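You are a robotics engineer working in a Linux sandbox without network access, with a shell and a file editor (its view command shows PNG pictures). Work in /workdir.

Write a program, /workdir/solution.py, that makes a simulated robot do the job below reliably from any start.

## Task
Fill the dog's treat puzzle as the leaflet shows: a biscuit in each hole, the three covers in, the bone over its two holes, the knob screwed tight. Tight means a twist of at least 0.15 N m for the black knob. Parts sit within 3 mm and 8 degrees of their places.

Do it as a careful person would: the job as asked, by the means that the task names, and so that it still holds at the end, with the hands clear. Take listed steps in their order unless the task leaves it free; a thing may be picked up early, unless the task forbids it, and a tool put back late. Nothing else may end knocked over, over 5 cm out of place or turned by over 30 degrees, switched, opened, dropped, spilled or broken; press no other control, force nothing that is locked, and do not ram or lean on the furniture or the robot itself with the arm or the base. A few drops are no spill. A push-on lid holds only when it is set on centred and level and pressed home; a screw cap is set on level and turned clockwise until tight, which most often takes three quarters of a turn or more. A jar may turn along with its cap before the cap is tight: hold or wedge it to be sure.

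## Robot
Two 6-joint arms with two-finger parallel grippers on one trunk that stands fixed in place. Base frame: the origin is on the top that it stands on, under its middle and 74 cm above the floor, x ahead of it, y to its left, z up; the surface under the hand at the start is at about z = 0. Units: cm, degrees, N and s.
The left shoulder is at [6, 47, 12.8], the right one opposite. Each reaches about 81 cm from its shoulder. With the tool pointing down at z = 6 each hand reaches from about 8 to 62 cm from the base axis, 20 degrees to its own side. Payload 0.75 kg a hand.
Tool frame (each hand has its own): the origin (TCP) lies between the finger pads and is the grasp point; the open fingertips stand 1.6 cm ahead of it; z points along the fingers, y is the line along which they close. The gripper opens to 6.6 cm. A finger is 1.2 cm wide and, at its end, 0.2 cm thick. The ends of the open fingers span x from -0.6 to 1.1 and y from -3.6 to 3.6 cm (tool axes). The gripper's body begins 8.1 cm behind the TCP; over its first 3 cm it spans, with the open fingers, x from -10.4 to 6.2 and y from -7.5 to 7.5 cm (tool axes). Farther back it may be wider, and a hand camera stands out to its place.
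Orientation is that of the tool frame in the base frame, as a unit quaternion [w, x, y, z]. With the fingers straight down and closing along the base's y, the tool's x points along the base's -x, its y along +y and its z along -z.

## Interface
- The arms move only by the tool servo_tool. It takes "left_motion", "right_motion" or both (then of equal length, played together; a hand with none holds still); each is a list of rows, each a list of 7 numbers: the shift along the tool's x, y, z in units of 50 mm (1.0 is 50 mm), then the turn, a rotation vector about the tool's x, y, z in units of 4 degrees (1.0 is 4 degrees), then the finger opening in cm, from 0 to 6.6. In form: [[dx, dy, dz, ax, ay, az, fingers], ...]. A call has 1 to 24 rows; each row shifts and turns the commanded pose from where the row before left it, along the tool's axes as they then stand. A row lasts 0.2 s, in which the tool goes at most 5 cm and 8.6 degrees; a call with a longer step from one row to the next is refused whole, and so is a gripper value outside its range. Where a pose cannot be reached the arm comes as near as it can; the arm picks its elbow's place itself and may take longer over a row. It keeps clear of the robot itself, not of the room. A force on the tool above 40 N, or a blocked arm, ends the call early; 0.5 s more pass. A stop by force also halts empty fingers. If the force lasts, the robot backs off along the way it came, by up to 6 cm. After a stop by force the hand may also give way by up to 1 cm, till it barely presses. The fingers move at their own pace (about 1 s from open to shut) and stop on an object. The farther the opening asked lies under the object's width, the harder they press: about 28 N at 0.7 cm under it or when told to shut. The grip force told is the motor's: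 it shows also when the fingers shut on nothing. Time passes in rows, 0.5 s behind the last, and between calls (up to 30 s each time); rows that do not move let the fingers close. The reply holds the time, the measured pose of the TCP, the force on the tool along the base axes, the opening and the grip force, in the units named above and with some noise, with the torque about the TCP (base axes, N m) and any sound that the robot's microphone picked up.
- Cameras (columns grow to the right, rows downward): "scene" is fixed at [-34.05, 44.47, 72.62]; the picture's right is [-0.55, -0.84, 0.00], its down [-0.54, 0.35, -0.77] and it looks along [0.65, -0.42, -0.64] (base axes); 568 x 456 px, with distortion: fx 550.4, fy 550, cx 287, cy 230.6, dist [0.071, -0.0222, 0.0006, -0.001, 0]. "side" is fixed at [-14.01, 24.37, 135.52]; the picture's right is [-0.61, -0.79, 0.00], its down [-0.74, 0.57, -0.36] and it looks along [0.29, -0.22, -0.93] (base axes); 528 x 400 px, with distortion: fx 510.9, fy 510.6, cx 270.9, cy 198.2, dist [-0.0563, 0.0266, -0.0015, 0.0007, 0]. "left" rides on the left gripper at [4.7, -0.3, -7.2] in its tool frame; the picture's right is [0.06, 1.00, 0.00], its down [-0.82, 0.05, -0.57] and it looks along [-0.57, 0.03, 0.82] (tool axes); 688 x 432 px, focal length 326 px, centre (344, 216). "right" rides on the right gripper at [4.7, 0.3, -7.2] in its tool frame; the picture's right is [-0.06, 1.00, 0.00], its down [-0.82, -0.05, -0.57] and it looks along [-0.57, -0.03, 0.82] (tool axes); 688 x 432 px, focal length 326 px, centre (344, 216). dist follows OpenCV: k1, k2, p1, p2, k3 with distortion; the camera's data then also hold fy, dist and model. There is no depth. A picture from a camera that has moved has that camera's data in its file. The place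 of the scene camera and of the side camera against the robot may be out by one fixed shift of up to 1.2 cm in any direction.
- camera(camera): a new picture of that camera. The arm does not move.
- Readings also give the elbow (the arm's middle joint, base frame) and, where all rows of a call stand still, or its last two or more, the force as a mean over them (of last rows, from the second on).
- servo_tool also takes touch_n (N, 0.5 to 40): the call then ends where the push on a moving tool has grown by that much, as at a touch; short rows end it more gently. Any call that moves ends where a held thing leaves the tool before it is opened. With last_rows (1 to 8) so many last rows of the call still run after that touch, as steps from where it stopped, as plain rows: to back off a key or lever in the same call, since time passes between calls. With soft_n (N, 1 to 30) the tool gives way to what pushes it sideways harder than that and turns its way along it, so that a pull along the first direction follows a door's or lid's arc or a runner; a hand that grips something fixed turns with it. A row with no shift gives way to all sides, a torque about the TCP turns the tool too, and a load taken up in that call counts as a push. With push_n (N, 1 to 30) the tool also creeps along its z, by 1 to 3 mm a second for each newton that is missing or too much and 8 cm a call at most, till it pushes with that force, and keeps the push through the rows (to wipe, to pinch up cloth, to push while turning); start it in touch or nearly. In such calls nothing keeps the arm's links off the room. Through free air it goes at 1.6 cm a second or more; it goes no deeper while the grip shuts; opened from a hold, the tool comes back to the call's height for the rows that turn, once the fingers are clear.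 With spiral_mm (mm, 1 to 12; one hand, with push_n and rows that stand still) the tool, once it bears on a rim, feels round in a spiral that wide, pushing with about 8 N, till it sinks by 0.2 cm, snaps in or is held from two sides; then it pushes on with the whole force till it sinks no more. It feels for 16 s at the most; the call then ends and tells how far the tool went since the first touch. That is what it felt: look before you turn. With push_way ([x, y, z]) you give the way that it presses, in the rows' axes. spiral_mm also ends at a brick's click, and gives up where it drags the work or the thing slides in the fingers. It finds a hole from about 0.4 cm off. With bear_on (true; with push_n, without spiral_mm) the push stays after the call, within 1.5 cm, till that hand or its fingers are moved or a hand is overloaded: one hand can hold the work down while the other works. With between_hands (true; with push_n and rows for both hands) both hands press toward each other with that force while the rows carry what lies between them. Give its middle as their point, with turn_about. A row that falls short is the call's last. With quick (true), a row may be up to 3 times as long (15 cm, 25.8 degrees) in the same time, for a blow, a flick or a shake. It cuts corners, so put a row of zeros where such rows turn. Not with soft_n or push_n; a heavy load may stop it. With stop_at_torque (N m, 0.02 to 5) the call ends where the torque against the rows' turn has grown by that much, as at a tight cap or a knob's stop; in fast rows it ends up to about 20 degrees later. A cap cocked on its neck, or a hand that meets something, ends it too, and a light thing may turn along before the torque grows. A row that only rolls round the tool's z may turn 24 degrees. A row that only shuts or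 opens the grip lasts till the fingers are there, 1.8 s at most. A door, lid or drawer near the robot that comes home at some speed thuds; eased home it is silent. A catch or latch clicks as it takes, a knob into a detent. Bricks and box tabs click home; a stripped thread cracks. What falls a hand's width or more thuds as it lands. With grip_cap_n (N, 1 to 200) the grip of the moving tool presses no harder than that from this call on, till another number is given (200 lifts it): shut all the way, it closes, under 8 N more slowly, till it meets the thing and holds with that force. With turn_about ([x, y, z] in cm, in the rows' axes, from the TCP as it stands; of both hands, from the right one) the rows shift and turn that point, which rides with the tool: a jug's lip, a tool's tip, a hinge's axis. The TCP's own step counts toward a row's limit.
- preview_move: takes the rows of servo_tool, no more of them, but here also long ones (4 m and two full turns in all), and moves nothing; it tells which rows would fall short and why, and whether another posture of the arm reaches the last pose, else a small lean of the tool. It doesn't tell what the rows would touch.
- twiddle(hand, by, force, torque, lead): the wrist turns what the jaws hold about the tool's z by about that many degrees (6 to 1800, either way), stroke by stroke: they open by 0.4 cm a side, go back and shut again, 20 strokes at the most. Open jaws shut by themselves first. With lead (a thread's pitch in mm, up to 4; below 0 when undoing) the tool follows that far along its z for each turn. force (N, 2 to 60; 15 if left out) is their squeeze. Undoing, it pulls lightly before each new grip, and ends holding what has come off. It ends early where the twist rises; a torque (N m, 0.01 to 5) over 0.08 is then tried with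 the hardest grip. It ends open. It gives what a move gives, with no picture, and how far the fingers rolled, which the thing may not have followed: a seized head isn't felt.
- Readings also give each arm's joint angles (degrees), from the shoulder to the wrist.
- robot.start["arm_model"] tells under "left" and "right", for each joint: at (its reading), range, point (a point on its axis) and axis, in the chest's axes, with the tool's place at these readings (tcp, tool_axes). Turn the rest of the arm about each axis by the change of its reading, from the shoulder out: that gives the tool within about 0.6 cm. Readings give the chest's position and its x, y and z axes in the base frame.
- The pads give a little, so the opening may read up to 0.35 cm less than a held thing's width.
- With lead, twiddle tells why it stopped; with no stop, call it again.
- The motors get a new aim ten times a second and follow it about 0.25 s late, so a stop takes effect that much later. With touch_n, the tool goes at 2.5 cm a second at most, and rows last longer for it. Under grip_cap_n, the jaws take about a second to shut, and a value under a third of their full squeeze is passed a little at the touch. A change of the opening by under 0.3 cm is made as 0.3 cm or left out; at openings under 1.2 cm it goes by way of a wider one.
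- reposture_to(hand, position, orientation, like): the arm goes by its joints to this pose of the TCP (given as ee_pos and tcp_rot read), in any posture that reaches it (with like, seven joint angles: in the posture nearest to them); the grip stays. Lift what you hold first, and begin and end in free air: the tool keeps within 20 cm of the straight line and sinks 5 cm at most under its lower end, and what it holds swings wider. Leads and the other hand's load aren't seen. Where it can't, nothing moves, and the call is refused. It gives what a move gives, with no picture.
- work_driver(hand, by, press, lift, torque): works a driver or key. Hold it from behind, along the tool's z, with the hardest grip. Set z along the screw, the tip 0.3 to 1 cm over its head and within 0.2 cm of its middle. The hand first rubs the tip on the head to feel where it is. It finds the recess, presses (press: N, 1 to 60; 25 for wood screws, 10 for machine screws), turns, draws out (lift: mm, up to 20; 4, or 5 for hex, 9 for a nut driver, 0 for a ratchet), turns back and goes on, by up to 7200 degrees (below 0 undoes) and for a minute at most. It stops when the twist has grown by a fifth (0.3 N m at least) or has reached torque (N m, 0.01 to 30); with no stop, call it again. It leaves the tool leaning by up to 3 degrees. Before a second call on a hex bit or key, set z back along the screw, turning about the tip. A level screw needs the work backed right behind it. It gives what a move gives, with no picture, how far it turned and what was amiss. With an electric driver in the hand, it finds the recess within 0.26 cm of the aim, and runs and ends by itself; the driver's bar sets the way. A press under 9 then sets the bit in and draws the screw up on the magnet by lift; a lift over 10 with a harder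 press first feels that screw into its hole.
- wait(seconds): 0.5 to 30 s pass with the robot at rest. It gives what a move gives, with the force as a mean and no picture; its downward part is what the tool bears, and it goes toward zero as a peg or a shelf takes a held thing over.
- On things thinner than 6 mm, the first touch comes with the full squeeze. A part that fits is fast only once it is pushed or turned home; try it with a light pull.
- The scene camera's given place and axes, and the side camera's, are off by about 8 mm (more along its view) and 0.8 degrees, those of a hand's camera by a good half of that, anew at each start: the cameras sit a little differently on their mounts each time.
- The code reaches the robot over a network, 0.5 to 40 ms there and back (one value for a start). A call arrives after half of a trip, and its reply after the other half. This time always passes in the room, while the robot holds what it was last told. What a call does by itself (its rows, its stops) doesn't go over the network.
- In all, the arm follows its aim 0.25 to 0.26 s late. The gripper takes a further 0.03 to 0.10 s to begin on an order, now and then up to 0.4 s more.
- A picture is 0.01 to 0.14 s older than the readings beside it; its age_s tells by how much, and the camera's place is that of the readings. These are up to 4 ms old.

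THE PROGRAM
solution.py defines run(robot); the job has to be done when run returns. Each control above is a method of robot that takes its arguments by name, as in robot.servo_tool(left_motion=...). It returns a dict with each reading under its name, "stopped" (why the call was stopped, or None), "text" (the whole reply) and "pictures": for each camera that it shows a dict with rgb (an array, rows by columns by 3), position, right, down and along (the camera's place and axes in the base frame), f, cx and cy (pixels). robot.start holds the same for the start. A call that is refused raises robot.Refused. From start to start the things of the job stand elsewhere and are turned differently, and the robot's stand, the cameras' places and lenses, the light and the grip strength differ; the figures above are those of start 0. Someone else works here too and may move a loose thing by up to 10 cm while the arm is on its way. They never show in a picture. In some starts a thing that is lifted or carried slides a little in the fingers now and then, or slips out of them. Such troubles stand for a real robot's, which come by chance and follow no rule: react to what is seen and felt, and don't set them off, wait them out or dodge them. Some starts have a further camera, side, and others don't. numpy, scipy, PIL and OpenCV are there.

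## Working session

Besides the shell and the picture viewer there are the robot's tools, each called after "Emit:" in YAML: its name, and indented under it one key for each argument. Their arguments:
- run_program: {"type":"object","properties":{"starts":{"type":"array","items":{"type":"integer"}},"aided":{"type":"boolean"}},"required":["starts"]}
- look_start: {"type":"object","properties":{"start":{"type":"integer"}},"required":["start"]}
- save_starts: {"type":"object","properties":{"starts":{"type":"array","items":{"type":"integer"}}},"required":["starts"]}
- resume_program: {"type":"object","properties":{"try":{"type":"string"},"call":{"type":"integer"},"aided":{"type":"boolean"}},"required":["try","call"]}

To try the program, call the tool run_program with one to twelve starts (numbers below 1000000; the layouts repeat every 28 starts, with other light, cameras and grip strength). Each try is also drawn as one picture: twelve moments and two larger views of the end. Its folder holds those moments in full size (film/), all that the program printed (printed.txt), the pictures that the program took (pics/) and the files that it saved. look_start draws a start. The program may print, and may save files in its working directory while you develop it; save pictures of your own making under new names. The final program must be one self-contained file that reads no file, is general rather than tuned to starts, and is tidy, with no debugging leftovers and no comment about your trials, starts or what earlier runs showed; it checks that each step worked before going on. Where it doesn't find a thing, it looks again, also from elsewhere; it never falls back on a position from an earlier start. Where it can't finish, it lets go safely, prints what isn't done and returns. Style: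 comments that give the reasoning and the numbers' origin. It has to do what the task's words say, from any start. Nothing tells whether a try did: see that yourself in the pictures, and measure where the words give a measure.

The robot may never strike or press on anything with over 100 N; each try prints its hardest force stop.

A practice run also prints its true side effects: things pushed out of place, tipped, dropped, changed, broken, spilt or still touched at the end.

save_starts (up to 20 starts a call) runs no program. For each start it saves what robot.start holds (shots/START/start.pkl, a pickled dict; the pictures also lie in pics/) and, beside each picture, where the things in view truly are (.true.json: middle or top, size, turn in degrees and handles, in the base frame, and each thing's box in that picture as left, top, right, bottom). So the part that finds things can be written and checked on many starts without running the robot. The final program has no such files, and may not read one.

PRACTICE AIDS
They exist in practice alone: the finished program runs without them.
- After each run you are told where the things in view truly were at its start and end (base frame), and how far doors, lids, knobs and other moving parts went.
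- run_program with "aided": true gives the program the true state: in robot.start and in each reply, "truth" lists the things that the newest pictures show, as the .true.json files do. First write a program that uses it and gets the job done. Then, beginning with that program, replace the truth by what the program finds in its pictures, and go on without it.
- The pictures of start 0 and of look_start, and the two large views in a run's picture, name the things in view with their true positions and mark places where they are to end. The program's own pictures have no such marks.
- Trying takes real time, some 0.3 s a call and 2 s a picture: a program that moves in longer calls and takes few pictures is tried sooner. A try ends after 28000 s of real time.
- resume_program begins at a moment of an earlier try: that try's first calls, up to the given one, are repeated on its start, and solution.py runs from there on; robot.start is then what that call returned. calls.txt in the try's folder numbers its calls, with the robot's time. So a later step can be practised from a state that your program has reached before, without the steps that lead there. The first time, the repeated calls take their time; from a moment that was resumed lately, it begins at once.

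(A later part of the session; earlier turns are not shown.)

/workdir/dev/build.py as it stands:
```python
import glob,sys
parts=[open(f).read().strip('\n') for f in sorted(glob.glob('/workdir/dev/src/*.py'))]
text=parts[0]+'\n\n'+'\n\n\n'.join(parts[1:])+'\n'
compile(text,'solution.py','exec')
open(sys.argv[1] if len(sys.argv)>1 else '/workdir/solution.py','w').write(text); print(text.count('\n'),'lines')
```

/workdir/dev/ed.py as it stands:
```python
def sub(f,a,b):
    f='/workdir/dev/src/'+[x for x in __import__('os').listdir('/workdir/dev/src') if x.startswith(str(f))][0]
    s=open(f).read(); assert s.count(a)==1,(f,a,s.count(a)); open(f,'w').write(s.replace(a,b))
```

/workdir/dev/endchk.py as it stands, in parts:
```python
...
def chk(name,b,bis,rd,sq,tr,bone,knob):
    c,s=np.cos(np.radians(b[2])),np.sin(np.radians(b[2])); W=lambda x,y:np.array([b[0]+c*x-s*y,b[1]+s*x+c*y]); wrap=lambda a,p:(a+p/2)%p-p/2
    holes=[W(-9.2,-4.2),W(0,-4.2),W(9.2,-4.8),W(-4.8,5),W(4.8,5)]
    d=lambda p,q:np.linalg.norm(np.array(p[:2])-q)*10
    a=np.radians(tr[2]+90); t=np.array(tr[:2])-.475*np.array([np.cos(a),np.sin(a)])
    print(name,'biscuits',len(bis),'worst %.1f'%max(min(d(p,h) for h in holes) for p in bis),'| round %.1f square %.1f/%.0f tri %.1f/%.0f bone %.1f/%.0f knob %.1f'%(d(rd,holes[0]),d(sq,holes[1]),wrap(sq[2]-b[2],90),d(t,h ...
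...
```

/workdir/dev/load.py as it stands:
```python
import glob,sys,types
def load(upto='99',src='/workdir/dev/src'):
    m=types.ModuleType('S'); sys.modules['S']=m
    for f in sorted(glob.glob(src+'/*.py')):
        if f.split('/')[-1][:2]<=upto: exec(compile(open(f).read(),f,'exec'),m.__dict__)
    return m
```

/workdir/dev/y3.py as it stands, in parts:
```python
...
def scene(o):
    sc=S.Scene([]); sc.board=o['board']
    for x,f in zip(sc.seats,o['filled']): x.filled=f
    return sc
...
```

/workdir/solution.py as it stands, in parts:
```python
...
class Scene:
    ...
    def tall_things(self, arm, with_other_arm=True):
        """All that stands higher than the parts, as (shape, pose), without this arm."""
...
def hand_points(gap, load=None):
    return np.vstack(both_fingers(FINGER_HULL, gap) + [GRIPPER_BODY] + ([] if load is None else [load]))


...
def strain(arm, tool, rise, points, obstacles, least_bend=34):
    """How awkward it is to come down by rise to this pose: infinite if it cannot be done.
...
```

```bash
cd /workdir/dev; cp sol_v5.py ../solution.py; for s in 641 669 697 725; do echo == $s; grep -hE "SETBACK|Done|Giving|! call.*force|Trace|plan_fetch.*biscuit" ../runs/054_start$s/out.txt | cut -c1-215; done
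```

```text
== 641
#43   plan_fetch biscuit under the round cover -> (biscuit[12.85 18.25 -0.11|0.0 0.0] move(2.2 left tilt 0 turn 90)[17.90 -1.48 1.05|-87.0 0.0] True) cpu 1.1
#68   plan_fetch biscuit under the square cover -> (biscuit[6.16 -13.33 -0.15|0.0 0.0] move(2.9 right tilt 0 turn 50)[18.38 -10.55 0.97|-87.1 0.1] True) cpu 0.7
#92   plan_fetch biscuit under the triangle cover -> (biscuit[42.28 -3.04 -0.16|-0.0 0.0] move(3.6 right tilt 0 turn 350)[18.21 -19.84 0.99|-87.1 0.1] True) cpu 0.6
#118   plan_fetch first biscuit under the bone -> (biscuit[19.79 12.94 -0.24|0.0 0.0] move(3.4 left tilt 8 turn 90)[27.32 -5.36 1.02|-86.9 0.2] True) cpu 0.4
#145   plan_fetch second biscuit under the bone -> (biscuit[6.63 4.23 -0.13|0.0 0.0] move(4.9 right tilt -8 turn 100)[27.83 -15.05 1.01|-87.0 0.1] True) cpu 0.2
#149 SETBACK in take: there is no room to grip the biscuit this way
#149   plan_fetch second biscuit under the bone -> (biscuit[6.32 4.10 -0.13|0.0 0.0] move(inf None tilt 0 turn 0)None True) cpu 26.0
#155   plan_fetch second biscuit under the bone -> (biscuit[6.62 4.37 0.09|-1.6 10.3] move(7.5 right tilt -8 turn 120)[27.88 -14.72 0.97|-87.1 0.1] True) cpu 0.2
#159 SETBACK in take: there is no room to grip the biscuit this way
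#159   plan_fetch second biscuit under the bone -> (biscuit[6.34 3.87 -0.18|-1.5 7.6] move(10.8 left tilt 24 turn 150)[27.88 -14.72 0.97|-87.1 0.1] True) cpu 2.3
#163 SETBACK in take: there is no room to grip the biscuit this way
#163   plan_fetch second biscuit under the bone -> (biscuit[6.55 4.30 -0.13|-1.5 0.0] move(8.9 right tilt 24 turn 290)[27.88 -14.72 0.97|-87.1 0.1] True) cpu 0.2
Done: all parts sit in their places and the knob is tight.
== 669
#42   plan_fetch biscuit under the round cover -> (biscuit[20.35 13.02 -0.10|-0.0 0.0] move(2.2 left tilt 0 turn 80)[17.97 -1.48 1.05|-87.2 0.0] True) cpu 1.1
#67   plan_fetch biscuit under the square cover -> (biscuit[5.85 -13.54 -0.10|0.0 0.0] move(2.7 right tilt 0 turn 50)[18.40 -10.58 1.02|-87.2 0.1] True) cpu 0.7
#90   plan_fetch biscuit under the triangle cover -> (biscuit[42.45 -2.98 -0.09|-0.0 0.0] move(3.5 right tilt 0 turn 350)[18.23 -19.88 1.04|-87.1 0.1] True) cpu 0.6
#112   plan_fetch first biscuit under the bone -> (biscuit[12.59 18.46 -0.13|-0.0 0.0] move(3.0 left tilt 8 turn 100)[27.44 -5.42 1.04|-87.1 0.1] True) cpu 0.3
#136   plan_fetch second biscuit under the bone -> (biscuit[6.66 4.20 -0.17|-0.0 0.0] move(4.9 right tilt -8 turn 100)[27.85 -15.04 1.01|-87.2 0.1] True) cpu 0.2
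#140 SETBACK in take: there is no room to grip the biscuit this way
#140   plan_fetch second biscuit under the bone -> (biscuit[6.36 4.08 0.01|-0.0 0.0] move(inf None tilt 0 turn 0)None True) cpu 26.1
#146   plan_fetch second biscuit under the bone -> (biscuit[6.63 4.30 -0.09|0.1 0.0] move(8.7 right tilt 24 turn 290)[27.85 -14.85 1.04|-87.2 0.1] True) cpu 0.2
Done: all parts sit in their places and the knob is tight.
== 697
#42   plan_fetch biscuit under the round cover -> (biscuit[12.98 18.20 -0.15|0.0 0.0] move(2.4 left tilt 0 turn 90)[18.01 -1.48 1.05|-87.1 0.0] True) cpu 1.2
#74   plan_fetch biscuit under the square cover -> (biscuit[6.11 -13.42 -0.09|0.0 0.0] move(2.6 right tilt 0 turn 50)[18.47 -10.56 1.01|-87.1 0.1] True) cpu 0.7
#98   plan_fetch biscuit under the triangle cover -> (biscuit[42.40 -3.05 -0.14|-0.0 0.0] move(3.6 right tilt 0 turn 350)[18.27 -19.86 1.00|-87.3 0.1] True) cpu 0.6
#135   plan_fetch first biscuit under the bone -> (biscuit[19.88 12.94 -0.25|-0.0 0.0] move(3.4 left tilt 8 turn 90)[27.47 -5.40 1.01|-87.1 0.1] True) cpu 0.4
#160   plan_fetch second biscuit under the bone -> (biscuit[6.67 4.23 -0.04|-0.0 0.0] move(4.8 right tilt -8 turn 100)[27.94 -15.04 1.04|-87.1 0.1] True) cpu 0.2
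#165 SETBACK in take: there is no room to grip the biscuit this way
#165   plan_fetch second biscuit under the bone -> (biscuit[6.43 4.10 0.01|-0.0 0.0] move(14.8 left tilt 32 turn 160)[27.94 -15.04 1.04|-87.1 0.1] True) cpu 6.0
#204 SETBACK in sight: the round cover is not where it was
#206 SETBACK in sight: the round cover is not where it was
Done: all parts sit in their places and the knob is tight.
== 725
#41   plan_fetch biscuit under the round cover -> (biscuit[20.27 12.98 -0.07|0.0 0.0] move(2.1 left tilt 0 turn 80)[17.93 -1.49 1.05|-87.1 0.0] True) cpu 1.0
#67   plan_fetch biscuit under the square cover -> (biscuit[5.92 -13.60 -0.02|0.0 0.0] move(2.4 right tilt 0 turn 50)[18.39 -10.58 0.99|-87.1 0.1] True) cpu 0.7
#92   plan_fetch biscuit under the triangle cover -> (biscuit[42.31 -3.00 -0.11|0.0 0.0] move(3.5 right tilt 0 turn 350)[18.23 -19.88 1.01|-87.1 0.0] True) cpu 0.6
#121   plan_fetch first biscuit under the bone -> (biscuit[12.56 18.41 -0.12|-0.0 0.0] move(2.9 left tilt 8 turn 100)[27.38 -5.39 1.05|-87.1 0.1] True) cpu 0.3
#147   plan_fetch second biscuit under the bone -> (biscuit[6.67 4.39 -0.08|-0.0 0.0] move(4.3 right tilt -8 turn 100)[27.85 -15.06 1.01|-87.0 0.0] True) cpu 0.2
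#151 SETBACK in take: there is no room to grip the biscuit this way
#151   plan_fetch second biscuit under the bone -> (biscuit[6.36 4.05 -0.05|-0.0 0.0] move(inf None tilt 0 turn 0)None True) cpu 25.5
#157   plan_fetch second biscuit under the bone -> (biscuit[6.62 4.30 0.15|0.1 11.0] move(7.8 right tilt -8 turn 120)[27.84 -14.82 1.03|-87.1 0.0] True) cpu 0.2
#161 SETBACK in take: there is no room to grip the biscuit this way
#161   plan_fetch second biscuit under the bone -> (biscuit[6.46 3.83 -0.66|0.2 8.2] move(inf None tilt 0 turn 0)None True) cpu 26.7
#168   plan_fetch second biscuit under the bone -> (biscuit[6.59 4.29 -0.21|0.3 0.0] move(9.2 right tilt 24 turn 290)[27.87 -14.75 0.97|-87.1 0.1] True) cpu 0.2
Done: all parts sit in their places and the knob is tight.
```

```bash
cd /workdir/dev; grep -n "obstacles(" src/70_plan.py src/80_job.py | cut -c1-170; grep -n "def hand_room" -B1 -A16 src/70_plan.py | cut -c1-130; grep -n "class Obstacles" -A32 src/*.py | cut -d- -f3- | cut -c1-130
```

```text
src/70_plan.py:112:        obstacles = scene.obstacles(arm, but=thing, with_other_arm=False)
src/70_plan.py:138:        obstacles = scene.obstacles(arm, near_margin=0.0, with_other_arm=False)
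src/70_plan.py:172:    obstacles = scene.obstacles(None, but=thing, near_margin=1.2, with_other_arm=False)
src/80_job.py:35:        legs = plan_way(arm, goal, points, self.scene.obstacles(arm, near_margin=0.8))
src/80_job.py:65:        tool = viewpoint(arm, target, distance, self.scene.obstacles(arm, with_other_arm=False), turn, tilt)
src/80_job.py:201:        if strain(arm, thing.pose @ grip, 1.5, hand_points(opening), scene.obstacles(arm, but=thing), 0) == np.inf:
src/80_job.py:421:        if scene.obstacles(arm, near_margin=0.3).room(carry(goal, kind.shape.corners())) < 0:
src/80_job.py:441:        obstacles = scene.obstacles(arm, with_other_arm=False)
src/80_job.py:516:        strokes = {arm: plan_stroke(arm, knob, scene.obstacles(arm, KNOB, with_other_arm=False)) for arm in self.arms}
23-
24:def hand_room(arm, tool, points, obstacles):
25-    """Room round the hand and the arm at a pose; minus infinity where it is out of reach."""
26-    q = arm.joints_for(tool)
27-    if q is None:
28-        return -np.inf
29-    elbow, wrist, _ = arm_chain(arm.side, q + arm.offsets)
30-    forearm = np.linspace(wrist, elbow, 5)[1:-1, None] + at_height(circle(3.5, count=4), -3.0)
31-    housing = SHOULDER[arm.side] + ELBOW_CORNERS @ (rot_z(q[0]) @ rot_y(q[1])).T
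32-    points = np.vstack([carry(tool, points), forearm.reshape(-1, 3), housing])
33-    return min(obstacles.room(points), points[:, 2].min())
34-
35-
36-def grip_pose(kind, yaw, tilt):
37-    """The hand in the part's frame. A tilted fingertip hangs lower, so it is raised by that."""
38-    hand = hand_pose((0, 0, 0), yaw, tilt)
39-    height = kind.tips + 0.4 + 0.4 * np.sin(np.radians(min(abs(tilt), TILTS[-1])))
40-    return moved(hand, height * UP - hand[:3, :3] @ PAD)
src/60_scene.py:315:class Obstacles:
    """Convex solids, each grown by its margin, the table, and the walls round the area."""

    def __init__(self, bodies, area):
        self.area, self.planes, boxes = area, [], []
        for shape, placed, margin in bodies:
            self.planes += shape.planes_at(placed, margin)
            boxes += [(solid.min(0) - margin - 2, solid.max(0) + margin + 2) for solid in shape.corners_at(placed)]
        self.low, self.high = np.array(boxes).transpose(1, 0, 2)

    def room(self, points):
        """The least distance of the points from any solid, counted up to 2 cm."""
        near = ((points[:, None] > self.low) & (points[:, None] < self.high)).all(2)
        # The walls stand ahead and to the right, 2 to 3 cm beyond the table's edges.
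        least = min(2.0, self.area[1, 0] + 1 - points[:, 0].max(), points[:, 1].min() - self.area[0, 1] + 1)
        for number in np.flatnonzero(near.any(0)):
            normals, limits = self.planes[number]
            least = min(least, (points[near[:, number]] @ normals.T - limits).max(1).min())
        return least
```

```bash
cd /workdir/dev; python - <<'EOF'
from ed import sub
sub(60,'''    def obstacles(self, arm, but=None, near_margin=0.1, with_other_arm=True):
        bodies = [(shape, placed, self.margin + self.doubt) for shape, placed in self.tall_things(arm, with_other_arm)]
''','''    def obstacles(self, arm, but=None, near_margin=0.1, with_other_arm=True, margin_share=1.0):
        tall_margin = margin_share * self.margin + self.doubt
        bodies = [(shape, placed, tall_margin) for shape, placed in self.tall_things(arm, with_other_arm)]
''')
sub(80,'''        if strain(arm, thing.pose @ grip, 1.5, hand_points(opening), scene.obstacles(arm, but=thing), 0) == np.inf:
''','''        # Seen from close by, a part is up to 0.4 cm off its planned place; that much of the margin may be used up.
        obstacles = scene.obstacles(arm, but=thing, margin_share=0.6)
        if strain(arm, thing.pose @ grip, 1.5, hand_points(opening), obstacles, 0) == np.inf:
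''')
EOF
python build.py; cp ../solution.py sol_v6.py; awk 'length>120' ../solution.py | wc -l; python -c "import ast;ast.parse(open('/workdir/solution.py').read())"
```

```text
2305 lines
0
```

Emit:
run_program:
  starts: [753,781,648,649,650,651,652,653,654,655,656,657]
  aided: false

```text
start 753: the program ran to its end; ended at 677 s after 445 calls; force stops 0; side effects: none; picture: runs/055_start753/film.png
truly, at the start (base frame, cm): treat puzzle board middle [23.4, -10.4, 3.2], turned -87.0 degrees; round dog biscuit middle [43.1, -2.8, 0.8], turned 137.0 degrees; round dog biscuit middle [7.2, 4.1, 0.8], turned 90.0 degrees; round dog biscuit middle [6.8, -13.6, 0.8], turned 125.0 degrees; round dog biscuit middle [13.6, 18.1, 0.8], turned 87.0 degrees; round dog biscuit middle [20.8, 12.7, 0.8], turned -30.0 degrees; round cover middle [32.0, -33.6, 1.7], turned 145.0 degrees; square cover middle [39.0, -53.0, 1.7], turned 0.0 degrees; triangle cover middle [12.8, -34.6, 1.7], turned 32.0 degrees; wooden bone middle [34.1, 24.4, 0.8], turned 21.0 degrees; black knob middle [30.4, -43.6, 1.1], turned 172.0 degrees
truly, at the end (base frame, cm): treat puzzle board middle [23.4, -10.5, 3.2], turned -87.0 degrees; round dog biscuit middle [19.0, -19.9, 1.8], turned 119.0 degrees; round dog biscuit middle [28.7, -15.0, 1.8], turned 109.0 degrees; round dog biscuit middle [19.2, -10.7, 1.8], turned 85.0 degrees; round dog biscuit middle [18.7, -1.5, 1.8], turned 92.0 degrees; round dog biscuit middle [28.1, -5.4, 1.8], turned -30.0 degrees; round cover middle [18.7, -1.5, 4.4], turned -172.0 degrees; square cover middle [19.1, -10.8, 4.4], turned 3.0 degrees; triangle cover middle [18.8, -19.5, 4.4], turned 33.0 degrees; wooden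 bone middle [28.4, -10.3, 4.3], turned -87.0 degrees; black knob middle [28.4, -10.2, 6.1], turned -158.0 degrees; leaflet middle [57.3, -4.0, 13.3], turned -88.0 degrees
biscuit under the triangle cover: the biscuit is not where it was
Done: all parts sit in their places and the knob is tight.

start 781: the program ran to its end; ended at 717 s after 459 calls; force stops 0; side effects: none; picture: runs/055_start781/film.png
truly, at the start (base frame, cm): treat puzzle board middle [23.4, -10.4, 3.2], turned -87.0 degrees; round dog biscuit middle [43.1, -2.8, 0.8], turned 137.0 degrees; round dog biscuit middle [7.2, 4.1, 0.8], turned 90.0 degrees; round dog biscuit middle [6.8, -13.6, 0.8], turned 125.0 degrees; round dog biscuit middle [13.6, 18.1, 0.8], turned 87.0 degrees; round dog biscuit middle [20.8, 12.7, 0.8], turned -30.0 degrees; round cover middle [32.0, -33.6, 1.7], turned 145.0 degrees; square cover middle [39.0, -53.0, 1.7], turned 0.0 degrees; triangle cover middle [12.8, -34.6, 1.7], turned 32.0 degrees; wooden bone middle [34.1, 24.4, 0.8], turned 21.0 degrees; black knob middle [30.4, -43.6, 1.1], turned 172.0 degrees
truly, at the end (base frame, cm): treat puzzle board middle [23.3, -10.5, 3.2], turned -87.0 degrees; round dog biscuit middle [19.0, -20.0, 1.8], turned 39.0 degrees; round dog biscuit middle [28.6, -15.1, 1.8], turned 105.0 degrees; round dog biscuit middle [19.2, -10.6, 1.8], turned 85.0 degrees; round dog biscuit middle [28.1, -5.4, 1.8], turned 102.0 degrees; round dog biscuit middle [18.7, -1.6, 1.8], turned -41.0 degrees; round cover middle [18.7, -1.6, 4.4], turned -172.0 degrees; square cover middle [19.2, -10.6, 4.4], turned 93.0 degrees; triangle cover middle [18.8, -19.5, 4.4], turned 33.0 degrees; wooden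 bone middle [28.3, -10.2, 4.3], turned -87.0 degrees; black knob middle [28.3, -10.2, 6.1], turned -154.0 degrees; leaflet middle [57.3, -4.0, 13.3], turned -88.0 degrees
Done: all parts sit in their places and the knob is tight.

start 648: the program ran to its end; ended at 1043 s after 592 calls; force stops 0; side effects: none; picture: runs/055_start648/film.png
truly, at the start (base frame, cm): treat puzzle board middle [30.8, -15.1, 3.2], turned -13.0 degrees; round dog biscuit middle [17.1, 39.0, 0.8], turned -95.0 degrees; round dog biscuit middle [19.7, 13.7, 0.8], turned -31.0 degrees; round dog biscuit middle [29.4, 27.7, 0.8], turned -104.0 degrees; round dog biscuit middle [39.2, 34.3, 0.8], turned 58.0 degrees; round dog biscuit middle [8.5, 18.3, 0.8], turned 133.0 degrees; round cover middle [15.9, -33.4, 1.7], turned -91.0 degrees; square cover middle [20.1, -44.9, 1.7], turned -120.0 degrees; triangle cover middle [24.9, -33.2, 1.7], turned 71.0 degrees; wooden bone middle [33.3, 13.6, 0.8], turned -42.0 degrees; black knob middle [35.2, -31.7, 1.1], turned -66.0 degrees; leaflet middle [60.7, -13.9, 13.3], turned -96.0 degrees
truly, at the end (base frame, cm): treat puzzle board middle [22.9, -12.2, 3.2], turned -12.0 degrees; round dog biscuit middle [28.7, -8.3, 1.8], turned 31.0 degrees; round dog biscuit middle [22.0, -16.4, 1.8], turned -20.0 degrees; round dog biscuit middle [19.2, -6.2, 1.8], turned 30.0 degrees; round dog biscuit middle [30.8, -18.8, 1.8], turned 91.0 degrees; round cover middle [13.1, -14.4, 4.4], turned -23.0 degrees; square cover middle [22.0, -16.3, 4.4], turned -102.0 degrees; triangle cover middle [30.5, -18.9, 4.4], turned 109.0 degrees; wooden bone middle [23.9, -7.2, 4.3], turned -13.0 degrees; black knob middle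 [24.0, -7.3, 6.1], turned -49.0 degrees; leaflet middle [60.7, -13.9, 13.3], turned -96.0 degrees
biscuit under the round cover: there is no room to grip the biscuit this way
biscuit under the triangle cover: the biscuit is not where it was
first biscuit under the bone: the biscuit is not where it was
second biscuit under the bone: the biscuit is not where it was
round cover: the board is not where it was
Done: all parts sit in their places and the knob is tight.

start 649: the program ran to its end; ended at 693 s after 474 calls; force stops 0; side effects: none; picture: runs/055_start649/film.png
truly, at the start (base frame, cm): treat puzzle board middle [28.8, 1.7, 3.2], turned -92.0 degrees; round dog biscuit middle [10.4, 18.6, 0.8], turned 162.0 degrees; round dog biscuit middle [45.8, 8.3, 0.8], turned -141.0 degrees; round dog biscuit middle [24.5, 31.7, 0.8], turned -36.0 degrees; round dog biscuit middle [27.9, 20.9, 0.8], turned -161.0 degrees; round dog biscuit middle [19.9, 35.1, 0.8], turned -170.0 degrees; round cover middle [10.3, -27.2, 1.7], turned -102.0 degrees; square cover middle [43.4, -7.5, 1.7], turned 105.0 degrees; triangle cover middle [39.0, -35.7, 1.7], turned -42.0 degrees; wooden bone middle [41.1, 30.4, 0.8], turned -41.0 degrees; black knob middle [39.7, -21.4, 1.1], turned 164.0 degrees; leaflet middle [62.8, -0.7, 13.3], turned -92.0 degrees
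truly, at the end (base frame, cm): treat puzzle board middle [28.8, 1.6, 3.2], turned -93.0 degrees; round dog biscuit middle [23.6, -7.4, 1.8], turned 165.0 degrees; round dog biscuit middle [25.0, 11.0, 1.8], turned -57.0 degrees; round dog biscuit middle [33.5, -3.3, 1.8], turned -172.0 degrees; round dog biscuit middle [24.5, 1.8, 1.8], turned 159.0 degrees; round cover middle [24.9, 11.0, 4.4], turned 126.0 degrees; square cover middle [24.6, 1.8, 4.4], turned 88.0 degrees; triangle cover middle [24.0, -7.5, 4.4], turned -93.0 degrees; wooden bone middle [33.8, 1.3, 4.3], turned -93.0 degrees; black knob middle [33.7, 1.4, 6.1], turned 179.0 degrees
triangle cover: the triangle cover is not where it was
Done: all parts sit in their places and the knob is tight.

start 650: the program ran to its end; ended at 594 s after 402 calls; force stops 0; side effects: none; picture: runs/055_start650/film.png
truly, at the start (base frame, cm): treat puzzle board middle [30.6, 5.3, 3.2], turned -90.0 degrees; round dog biscuit middle [20.9, 23.0, 0.8], turned -57.0 degrees; round dog biscuit middle [29.0, 41.8, 0.8], turned 65.0 degrees; round dog biscuit middle [9.0, 10.9, 0.8], turned 151.0 degrees; round dog biscuit middle [45.4, 11.2, 0.8], turned -49.0 degrees; round dog biscuit middle [14.4, 11.9, 0.8], turned -121.0 degrees; round cover middle [16.2, -5.9, 1.7], turned -3.0 degrees; square cover middle [12.5, -29.7, 1.7], turned -144.0 degrees; triangle cover middle [3.9, -18.9, 1.7], turned -75.0 degrees; wooden bone middle [42.4, 37.1, 0.8], turned -111.0 degrees; black knob middle [42.5, -16.6, 1.1], turned -118.0 degrees; leaflet middle [62.1, -3.5, 13.3], turned -81.0 degrees
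truly, at the end (base frame, cm): treat puzzle board middle [30.6, 5.3, 3.2], turned -90.0 degrees; round dog biscuit middle [26.4, 5.3, 1.8], turned -57.0 degrees; round dog biscuit middle [26.4, 14.6, 1.8], turned 20.0 degrees; round dog biscuit middle [35.6, 10.1, 1.8], turned 168.0 degrees; round dog biscuit middle [35.6, 0.5, 1.8], turned 40.0 degrees; round dog biscuit middle [25.8, -3.9, 1.8], turned -126.0 degrees; round cover middle [26.4, 14.5, 4.4], turned 19.0 degrees; square cover middle [26.4, 5.3, 4.4], turned 89.0 degrees; triangle cover middle [26.2, -3.8, 4.4], turned -91.0 degrees; wooden bone middle [35.6, 5.3, 4.3], turned 90.0 degrees; black knob middle [35.6, 5.3, 6.1], turned -121.0 degrees
Done: all parts sit in their places and the knob is tight.

start 651: the program ran to its end; ended at 727 s after 468 calls; force stops 0; side effects: none; picture: runs/055_start651/film.png
truly, at the start (base frame, cm): treat puzzle board middle [32.1, -4.3, 3.2], turned -89.0 degrees; round dog biscuit middle [18.2, -3.8, 0.8], turned -45.0 degrees; round dog biscuit middle [8.4, 13.9, 0.8], turned -103.0 degrees; round dog biscuit middle [46.0, 30.5, 0.8], turned -166.0 degrees; round dog biscuit middle [15.6, 3.0, 0.8], turned 36.0 degrees; round dog biscuit middle [26.7, 20.9, 0.8], turned -23.0 degrees; round cover middle [41.0, -39.2, 1.7], turned -159.0 degrees; square cover middle [33.7, -26.5, 1.7], turned 147.0 degrees; triangle cover middle [17.7, -28.7, 1.7], turned 120.0 degrees; wooden bone middle [46.4, 21.4, 0.8], turned -23.0 degrees; black knob middle [20.7, -46.2, 1.1], turned -110.0 degrees
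truly, at the end (base frame, cm): treat puzzle board middle [32.1, -4.3, 3.2], turned -89.0 degrees; round dog biscuit middle [27.8, 4.9, 1.8], turned -35.0 degrees; round dog biscuit middle [27.3, -13.5, 1.8], turned -120.0 degrees; round dog biscuit middle [37.1, -9.0, 1.8], turned 159.0 degrees; round dog biscuit middle [27.9, -4.3, 1.8], turned 26.0 degrees; round dog biscuit middle [37.0, 0.5, 1.8], turned -25.0 degrees; round cover middle [27.7, 4.8, 4.4], turned -107.0 degrees; square cover middle [27.9, -4.3, 4.4], turned -179.0 degrees; triangle cover middle [27.2, -13.9, 4.4], turned 151.0 degrees; wooden bone middle [37.0, -4.2, 4.3], turned -89.0 degrees; black knob middle [37.1, -4.2, 6.1], turned -78.0 degrees; leaflet middle [60.0, -7.4, 13.3], turned -89.0 degrees
Done: all parts sit in their places and the knob is tight.

start 652: the program ran to its end; ended at 635 s after 435 calls; force stops 0; side effects: none; picture: runs/055_start652/film.png
truly, at the start (base frame, cm): treat puzzle board middle [19.9, -1.1, 3.2], turned -76.0 degrees; round dog biscuit middle [46.5, 3.4, 0.8], turned 101.0 degrees; round dog biscuit middle [43.7, 8.7, 0.8], turned 77.0 degrees; round dog biscuit middle [47.2, -1.8, 0.8], turned 124.0 degrees; round dog biscuit middle [24.5, 29.8, 0.8], turned 91.0 degrees; round dog biscuit middle [8.4, 20.2, 0.8], turned 166.0 degrees; round cover middle [34.7, -24.6, 1.7], turned 166.0 degrees; square cover middle [32.0, -46.0, 1.7], turned -146.0 degrees; triangle cover middle [39.2, -11.1, 1.7], turned 28.0 degrees; wooden bone middle [35.5, 29.6, 0.8], turned -29.0 degrees; black knob middle [46.4, -29.0, 1.1], turned 32.0 degrees; leaflet middle [63.0, -1.3, 13.3], turned -96.0 degrees
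truly, at the end (base frame, cm): treat puzzle board middle [19.9, -1.3, 3.2], turned -76.0 degrees; round dog biscuit middle [13.6, 6.7, 1.8], turned 48.0 degrees; round dog biscuit middle [25.9, -4.8, 1.8], turned 144.0 degrees; round dog biscuit middle [23.6, 4.5, 1.8], turned 63.0 degrees; round dog biscuit middle [15.8, -2.4, 1.8], turned -178.0 degrees; round cover middle [13.6, 6.7, 4.4], turned -150.0 degrees; square cover middle [15.7, -2.2, 4.4], turned -166.0 degrees; triangle cover middle [17.0, -11.1, 4.4], turned 44.0 degrees; wooden bone middle [24.7, -0.1, 4.3], turned -76.0 degrees; black knob middle [24.7, -0.1, 6.1], turned 52.0 degrees
Done: all parts sit in their places and the knob is tight.

start 653: the program ran to its end; ended at 615 s after 419 calls; force stops 0; side effects: none; picture: runs/055_start653/film.png
truly, at the start (base frame, cm): treat puzzle board middle [32.2, 6.0, 3.2], turned -85.0 degrees; round dog biscuit middle [25.8, 29.7, 0.8], turned -10.0 degrees; round dog biscuit middle [22.9, 38.0, 0.8], turned 55.0 degrees; round dog biscuit middle [32.3, 30.0, 0.8], turned -18.0 degrees; round dog biscuit middle [46.3, -1.7, 0.8], turned -160.0 degrees; round dog biscuit middle [46.0, 32.8, 0.8], turned -2.0 degrees; round cover middle [43.1, -17.8, 1.7], turned -37.0 degrees; square cover middle [32.8, -15.8, 1.7], turned 116.0 degrees; triangle cover middle [19.2, -32.8, 1.7], turned 102.0 degrees; wooden bone middle [38.2, 31.6, 0.8], turned -89.0 degrees; black knob middle [25.5, -23.2, 1.1], turned 1.0 degrees; leaflet middle [63.0, -0.7, 13.3], turned -94.0 degrees
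truly, at the end (base frame, cm): treat puzzle board middle [32.2, 5.9, 3.2], turned -85.0 degrees; round dog biscuit middle [28.0, 5.5, 1.8], turned -30.0 degrees; round dog biscuit middle [27.2, 14.6, 1.8], turned 18.0 degrees; round dog biscuit middle [28.3, -3.7, 1.8], turned -52.0 degrees; round dog biscuit middle [37.6, 1.5, 1.8], turned -138.0 degrees; round dog biscuit middle [36.6, 11.1, 1.8], turned -42.0 degrees; round cover middle [27.2, 14.6, 4.4], turned -3.0 degrees; square cover middle [28.0, 5.5, 4.4], turned 95.0 degrees; triangle cover middle [28.1, -4.2, 4.4], turned 155.0 degrees; wooden bone middle [37.3, 6.3, 4.3], turned -84.0 degrees; black knob middle [37.2, 6.4, 6.1], turned -17.0 degrees
Done: all parts sit in their places and the knob is tight.

start 654: the program ran to its end; ended at 699 s after 447 calls; force stops 0; side effects: none; picture: runs/055_start654/film.png
truly, at the start (base frame, cm): treat puzzle board middle [24.6, -1.4, 3.2], turned 31.0 degrees; round dog biscuit middle [9.5, 30.1, 0.8], turned -3.0 degrees; round dog biscuit middle [20.0, 35.8, 0.8], turned -121.0 degrees; round dog biscuit middle [40.6, 35.0, 0.8], turned -18.0 degrees; round dog biscuit middle [28.4, 20.3, 0.8], turned 27.0 degrees; round dog biscuit middle [15.0, 29.0, 0.8], turned -24.0 degrees; round cover middle [44.9, -26.4, 1.7], turned -165.0 degrees; square cover middle [11.8, -24.7, 1.7], turned -17.0 degrees; triangle cover middle [32.2, -28.1, 1.7], turned 77.0 degrees; wooden bone middle [51.0, 26.3, 0.8], turned -68.0 degrees; black knob middle [38.4, -35.4, 1.1], turned 23.0 degrees; leaflet middle [61.4, -14.3, 13.3], turned -89.0 degrees
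truly, at the end (base frame, cm): treat puzzle board middle [24.5, -1.6, 3.2], turned 31.0 degrees; round dog biscuit middle [26.7, -5.1, 1.8], turned 9.0 degrees; round dog biscuit middle [18.7, -9.8, 1.8], turned -159.0 degrees; round dog biscuit middle [17.8, 0.2, 1.8], turned -65.0 degrees; round dog biscuit middle [25.9, 5.2, 1.8], turned 20.0 degrees; round dog biscuit middle [34.9, -0.9, 1.8], turned -13.0 degrees; round cover middle [18.7, -9.9, 4.4], turned -94.0 degrees; square cover middle [26.6, -5.2, 4.4], turned -59.0 degrees; triangle cover middle [34.6, -1.4, 4.4], turned 151.0 degrees; wooden bone middle [21.9, 2.6, 4.3], turned -149.0 degrees; black knob middle [21.9, 2.7, 6.1], turned 56.0 degrees; leaflet middle [61.4, -14.3, 13.3], turned -89.0 degrees
Done: all parts sit in their places and the knob is tight.

start 655: the program ran to its end; ended at 631 s after 416 calls; force stops 0; side effects: none; picture: runs/055_start655/film.png
truly, at the start (base frame, cm): treat puzzle board middle [28.2, -7.4, 3.2], turned -92.0 degrees; round dog biscuit middle [48.3, 1.3, 0.8], turned 29.0 degrees; round dog biscuit middle [19.0, 11.5, 0.8], turned 13.0 degrees; round dog biscuit middle [40.2, 16.8, 0.8], turned 67.0 degrees; round dog biscuit middle [16.8, 33.9, 0.8], turned 170.0 degrees; round dog biscuit middle [35.1, 16.7, 0.8], turned -129.0 degrees; round cover middle [44.9, -22.7, 1.7], turned -147.0 degrees; square cover middle [7.2, -15.8, 1.7], turned 133.0 degrees; triangle cover middle [25.8, -44.7, 1.7], turned 65.0 degrees; wooden bone middle [36.8, 29.2, 0.8], turned 10.0 degrees; black knob middle [33.3, -31.3, 1.1], turned 11.0 degrees; leaflet middle [62.4, -8.3, 13.3], turned -89.0 degrees
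truly, at the end (base frame, cm): treat puzzle board middle [28.1, -7.5, 3.2], turned -93.0 degrees; round dog biscuit middle [24.3, 1.9, 1.8], turned 16.0 degrees; round dog biscuit middle [33.2, -2.9, 1.8], turned 41.0 degrees; round dog biscuit middle [23.9, -7.4, 1.8], turned 141.0 degrees; round dog biscuit middle [32.9, -12.6, 1.8], turned -141.0 degrees; round cover middle [24.3, 1.8, 4.4], turned -110.0 degrees; square cover middle [24.0, -7.3, 4.4], turned 87.0 degrees; triangle cover middle [22.7, -16.9, 4.4], turned 147.0 degrees; wooden bone middle [33.1, -7.8, 4.3], turned -92.0 degrees; black knob middle [33.1, -7.8, 6.1], turned 17.0 degrees; leaflet middle [62.4, -8.3, 13.3], turned -89.0 degrees
Done: all parts sit in their places and the knob is tight.

start 656: the program ran to its end; ended at 746 s after 492 calls; force stops 0; side effects: none; picture: runs/055_start656/film.png
truly, at the start (base frame, cm): treat puzzle board middle [34.9, 6.6, 3.2], turned -96.0 degrees; round dog biscuit middle [8.1, 14.2, 0.8], turned -141.0 degrees; round dog biscuit middle [13.7, 19.1, 0.8], turned -125.0 degrees; round dog biscuit middle [35.6, 29.9, 0.8], turned 30.0 degrees; round dog biscuit middle [27.0, 26.8, 0.8], turned -63.0 degrees; round dog biscuit middle [10.3, 33.3, 0.8], turned -178.0 degrees; round cover middle [6.5, -10.3, 1.7], turned -77.0 degrees; square cover middle [34.2, -31.0, 1.7], turned 89.0 degrees; triangle cover middle [16.3, -6.9, 1.7], turned -92.0 degrees; wooden bone middle [39.0, 50.8, 0.8], turned 73.0 degrees; black knob middle [45.5, -25.4, 1.1], turned 55.0 degrees; leaflet middle [59.0, 6.3, 13.3], turned -88.0 degrees
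truly, at the end (base frame, cm): treat puzzle board middle [34.7, 6.9, 3.2], turned -95.0 degrees; round dog biscuit middle [40.1, 11.3, 1.8], turned -125.0 degrees; round dog biscuit middle [30.6, 7.2, 1.8], turned -110.0 degrees; round dog biscuit middle [29.2, -1.8, 1.8], turned -8.0 degrees; round dog biscuit middle [31.4, 16.4, 1.8], turned -69.0 degrees; round dog biscuit middle [39.3, 1.7, 1.8], turned -47.0 degrees; round cover middle [31.3, 16.4, 4.4], turned -111.0 degrees; square cover middle [30.6, 7.2, 4.4], turned 85.0 degrees; triangle cover middle [29.6, -2.0, 4.4], turned -96.0 degrees; wooden bone middle [39.7, 6.5, 4.3], turned -96.0 degrees; black knob middle [39.7, 6.4, 6.1], turned -32.0 degrees; leaflet middle [59.0, 6.3, 13.3], turned -88.0 degrees
round cover: the round cover is not where it was
Done: all parts sit in their places and the knob is tight.

start 657: the program ran to its end; ended at 676 s after 446 calls; force stops 0; side effects: none; picture: runs/055_start657/film.png
truly, at the start (base frame, cm): treat puzzle board middle [25.3, -4.1, 3.2], turned -177.0 degrees; round dog biscuit middle [7.7, 26.3, 0.8], turned 157.0 degrees; round dog biscuit middle [40.6, 23.8, 0.8], turned 131.0 degrees; round dog biscuit middle [19.6, 24.6, 0.8], turned -153.0 degrees; round dog biscuit middle [37.7, 13.3, 0.8], turned -49.0 degrees; round dog biscuit middle [43.4, 14.2, 0.8], turned -39.0 degrees; round cover middle [40.8, -46.9, 1.7], turned 134.0 degrees; square cover middle [32.2, -21.4, 1.7], turned 70.0 degrees; triangle cover middle [28.5, -34.4, 1.7], turned -50.0 degrees; wooden bone middle [30.8, 31.6, 0.8], turned -178.0 degrees; black knob middle [13.2, -27.7, 1.1], turned 159.0 degrees; leaflet middle [58.4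, -11.5, 13.3], turned -83.0 degrees
truly, at the end (base frame, cm): treat puzzle board middle [25.3, -4.1, 3.2], turned -177.0 degrees; round dog biscuit middle [34.3, 0.4, 1.8], turned -171.0 degrees; round dog biscuit middle [15.8, 0.2, 1.8], turned 84.0 degrees; round dog biscuit middle [20.8, -9.3, 1.8], turned -172.0 degrees; round dog biscuit middle [25.1, 0.0, 1.8], turned -78.0 degrees; round dog biscuit middle [30.2, -8.9, 1.8], turned -56.0 degrees; round cover middle [34.3, 0.5, 4.4], turned -165.0 degrees; square cover middle [25.1, 0.1, 4.4], turned 93.0 degrees; triangle cover middle [16.3, 0.5, 4.4], turned -58.0 degrees; wooden bone middle [25.5, -9.1, 4.3], turned 2.0 degrees; black knob middle [25.5, -9.1, 6.1], turned 126.0 degrees; leaflet middle [58.4, -11.5, 13.3], turned -83.0 degrees
Done: all parts sit in their places and the knob is tight.
```

```bash
cd /workdir/dev
python - <<'EOF'
from endchk import chk
chk(753,(23.4,-10.5,-87),[(19,-19.9),(28.7,-15),(19.2,-10.7),(18.7,-1.5),(28.1,-5.4)],(18.7,-1.5),(19.1,-10.8,3),(18.8,-19.5,33),(28.4,-10.3,-87),(28.4,-10.2))
chk(781,(23.3,-10.5,-87),[(19,-20),(28.6,-15.1),(19.2,-10.6),(28.1,-5.4),(18.7,-1.6)],(18.7,-1.6),(19.2,-10.6,93),(18.8,-19.5,33),(28.3,-10.2,-87),(28.3,-10.2))
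chk(648,(22.9,-12.2,-12),[(28.7,-8.3),(22,-16.4),(19.2,-6.2),(30.8,-18.8)],(13.1,-14.4),(22,-16.3,-102),(30.5,-18.9,109),(23.9,-7.2,-13),(24,-7.3))
chk(649,(28.8,1.6,-93),[(23.6,-7.4),(25,11),(33.5,-3.3),(24.5,1.8)],(24.9,11),(24.6,1.8,88),(24,-7.5,-93),(33.8,1.3,-93),(33.7,1.4))
chk(650,(30.6,5.3,-90),[(26.4,5.3),(26.4,14.6),(35.6,10.1),(35.6,.5),(25.8,-3.9)],(26.4,14.5),(26.4,5.3,89),(26.2,-3.8,-91),(35.6,5.3,90),(35.6,5.3))
chk(651,(32.1,-4.3,-89),[(27.8,4.9),(27.3,-13.5),(37.1,-9),(27.9,-4.3),(37,.5)],(27.7,4.8),(27.9,-4.3,-179),(27.2,-13.9,151),(37,-4.2,-89),(37.1,-4.2))
chk(652,(19.9,-1.3,-76),[(13.6,6.7),(25.9,-4.8),(23.6,4.5),(15.8,-2.4)],(13.6,6.7),(15.7,-2.2,-166),(17,-11.1,44),(24.7,-.1,-76),(24.7,-.1))
chk(653,(32.2,5.9,-85),[(28,5.5),(27.2,14.6),(28.3,-3.7),(37.6,1.5),(36.6,11.1)],(27.2,14.6),(28,5.5,95),(28.1,-4.2,155),(37.3,6.3,-84),(37.2,6.4))
chk(654,(24.5,-1.6,31),[(26.7,-5.1),(18.7,-9.8),(17.8,.2),(25.9,5.2),(34.9,-.9)],(18.7,-9.9),(26.6,-5.2,-59),(34.6,-1.4,151),(21.9,2.6,-149),(21.9,2.7))
chk(655,(28.1,-7.5,-93),[(24.3,1.9),(33.2,-2.9),(23.9,-7.4),(32.9,-12.6)],(24.3,1.8),(24,-7.3,87),(22.7,-16.9,147),(33.1,-7.8,-92),(33.1,-7.8))
chk(656,(34.7,6.9,-95),[(40.1,11.3),(30.6,7.2),(29.2,-1.8),(31.4,16.4),(39.3,1.7)],(31.3,16.4),(30.6,7.2,85),(29.6,-2,-96),(39.7,6.5,-96),(39.7,6.4))
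chk(657,(25.3,-4.1,-177),[(34.3,.4),(15.8,.2),(20.8,-9.3),(25.1,0),(30.2,-8.9)],(34.3,.5),(25.1,.1,93),(16.3,.5,-58),(25.5,-9.1,2),(25.5,-9.1))
EOF
export OMP_NUM_THREADS=1; sed -i 's/k>290/k>400/' c14.py; timeout 550 python c14.py ../runs/055_start648 ../runs/055_start649 > /tmp/a.txt & timeout 550 python c14.py ../runs/055_start652 ../runs/055_start655; wait; cat /tmp/a.txt
```

```text
753 biscuits 5 worst 1.0 | round 0.4 square 1.3/0 tri 0.5/0 bone 0.6/0 knob 0.4
781 biscuits 5 worst 1.5 | round 1.0 square 1.5/0 tri 0.8/0 bone 0.4/0 knob 0.4
648 biscuits 4 worst 1.2 | round 0.7 square 0.3/0 tri 0.8/1 bone 1.2/-1 knob 0.6
649 biscuits 4 worst 1.6 | round 1.9 square 0.2/1 tri 1.4/0 bone 0.4/0 knob 1.1
650 biscuits 5 worst 1.0 | round 0.0 square 0.0/-1 tri 1.3/-1 bone 0.0/0 knob 0.0
651 biscuits 5 worst 1.8 | round 0.5 square 0.7/0 tri 1.0/0 bone 1.0/0 knob 0.1
652 biscuits 4 worst 0.9 | round 0.9 square 1.7/0 tri 1.5/0 bone 0.5/0 knob 0.5
653 biscuits 5 worst 1.6 | round 1.0 square 0.4/0 tri 1.2/0 bone 1.2/1 knob 0.7
654 biscuits 5 worst 1.6 | round 0.9 square 0.6/0 tri 0.3/0 bone 0.9/0 knob 0.3
655 biscuits 4 worst 1.6 | round 1.4 square 1.0/0 tri 1.5/0 bone 0.4/1 knob 0.4
656 biscuits 5 worst 1.1 | round 0.4 square 1.1/0 tri 1.0/-1 bone 0.4/-1 knob 0.7
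657 biscuits 5 worst 1.8 | round 0.8 square 0.2/0 tri 0.5/-1 bone 0.6/-1 knob 0.6
652 0.8(n2) 0.8(n1) - 0.4(n1) -
655 - 0.6(n3) 1.4(n1) - -
648 - 1.3(n5) 2.2(n2) 1.5(n1) -
649 0.8(n1) 0.3(n2) 0.3(n1) 0.1(n1) 1.4(n3)
```

View /workdir/runs/055_start648/film.png

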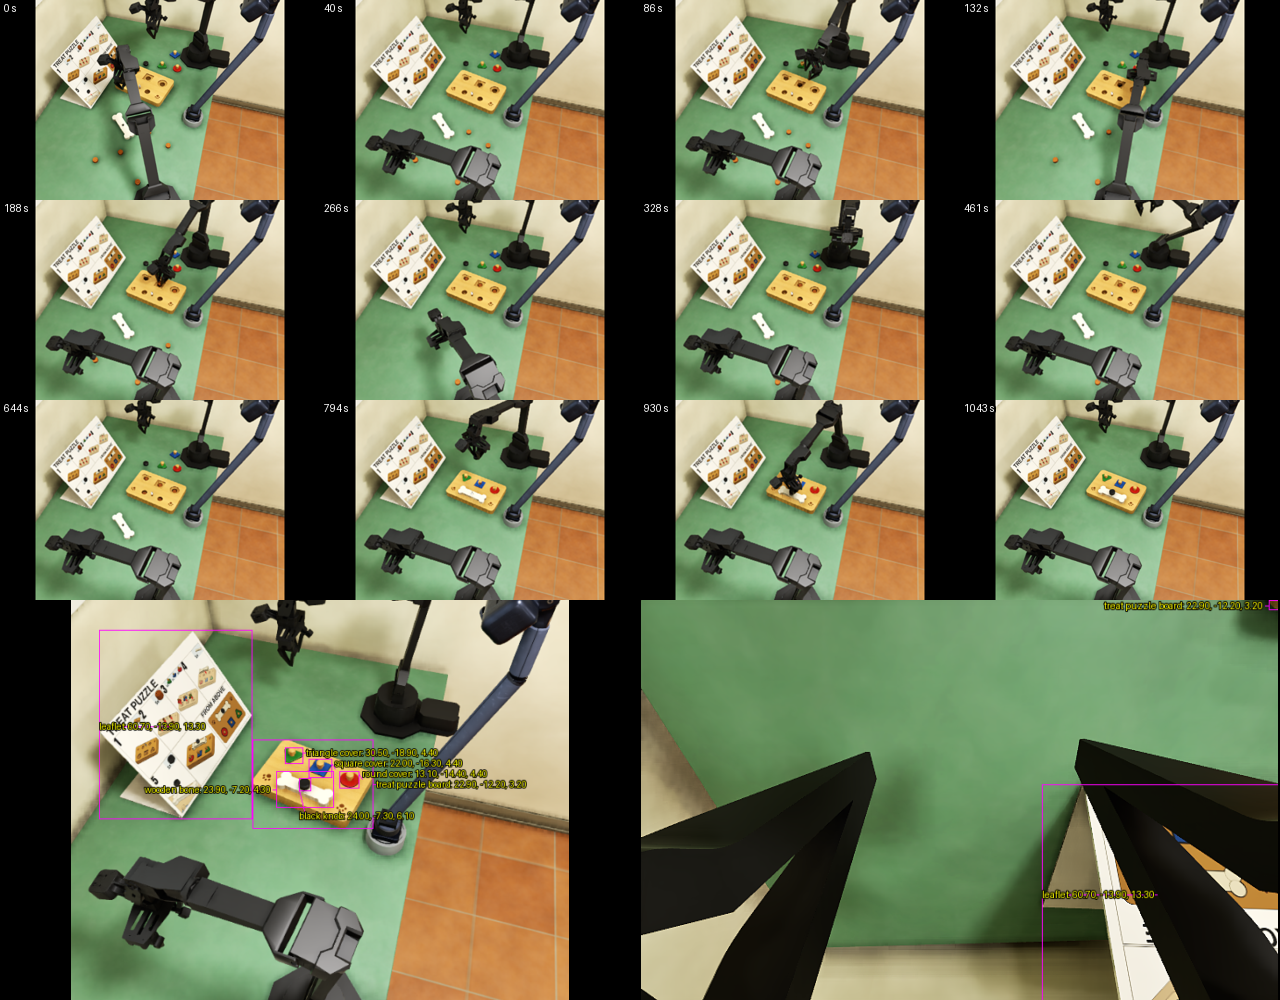

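```bash
cd /workdir; cmp solution.py dev/sol_v6.py && echo same; wc -l solution.py; python -c "import ast;ast.parse(open('solution.py').read());print('parses')"; grep -nE "open\(|np\.load|imread|imwrite|pickle|truth" solution.py | head; ls -d */055* 2>/dev/null; ls; cat dev/c14.py
```

```text
same
2305 solution.py
parses
runs/055_start648
runs/055_start649
runs/055_start650
runs/055_start651
runs/055_start652
runs/055_start653
runs/055_start654
runs/055_start655
runs/055_start656
runs/055_start657
runs/055_start753
runs/055_start781
dev
pics
runs
shots
solution.py
start0
view
"""biscuit offsets (mm) from a standalone run's own pictures: board and dots fitted in the same picture"""
import sys,glob,json,numpy as np,cv2
from load import load
S=load()
for d in sys.argv[1:]:
    bal={}; res=[[] for _ in range(5)]
    for f in sorted(glob.glob(d+'/pics/*_left.json')+glob.glob(d+'/pics/*_right.json')):
        p=json.load(open(f)); p['rgb']=cv2.imread(f[:-4]+'png')[...,::-1]; side=f.split('_')[-1]
        bal.setdefault(side,S.white_balance(p)); k=int(f.split('/')[-1][:3])
        if k<42 or k>400 or p['position'][2]>24: continue
        v=S.View(p,S.camera_pose(p),bal[side]); v.free[:]=cv2.erode((v.maps['black']<.9).astype(np.uint8)|(np.arange(432)[:,None]<215),np.ones((5,5)))
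        fit=S.find_board(v,[3,3,2,5,5,5])
        if fit is None: continue
        for i,seat in enumerate(S.leaflet_steps()[:5]):
            flat=fit.pose@seat.local; px=v.project(flat[None,:3,3])[0]
            if not(20<px[0]<668 and 20<px[1]<412): continue
            top=S.biscuit_top(v,flat)
            if top is None: continue
            e,t=S.carry(S.inv(flat),np.array([v.camera[:3,3],top[:3,3]])); q=e+(t-e)*(1.5-e[2])/(t-e)[2]
            res[i].append(q[:2]*10)
    print(d[-3:],*['%.1f(n%d)'%(np.linalg.norm(np.median(r,0)),len(r)) if r else '-' for r in res],flush=True)
```

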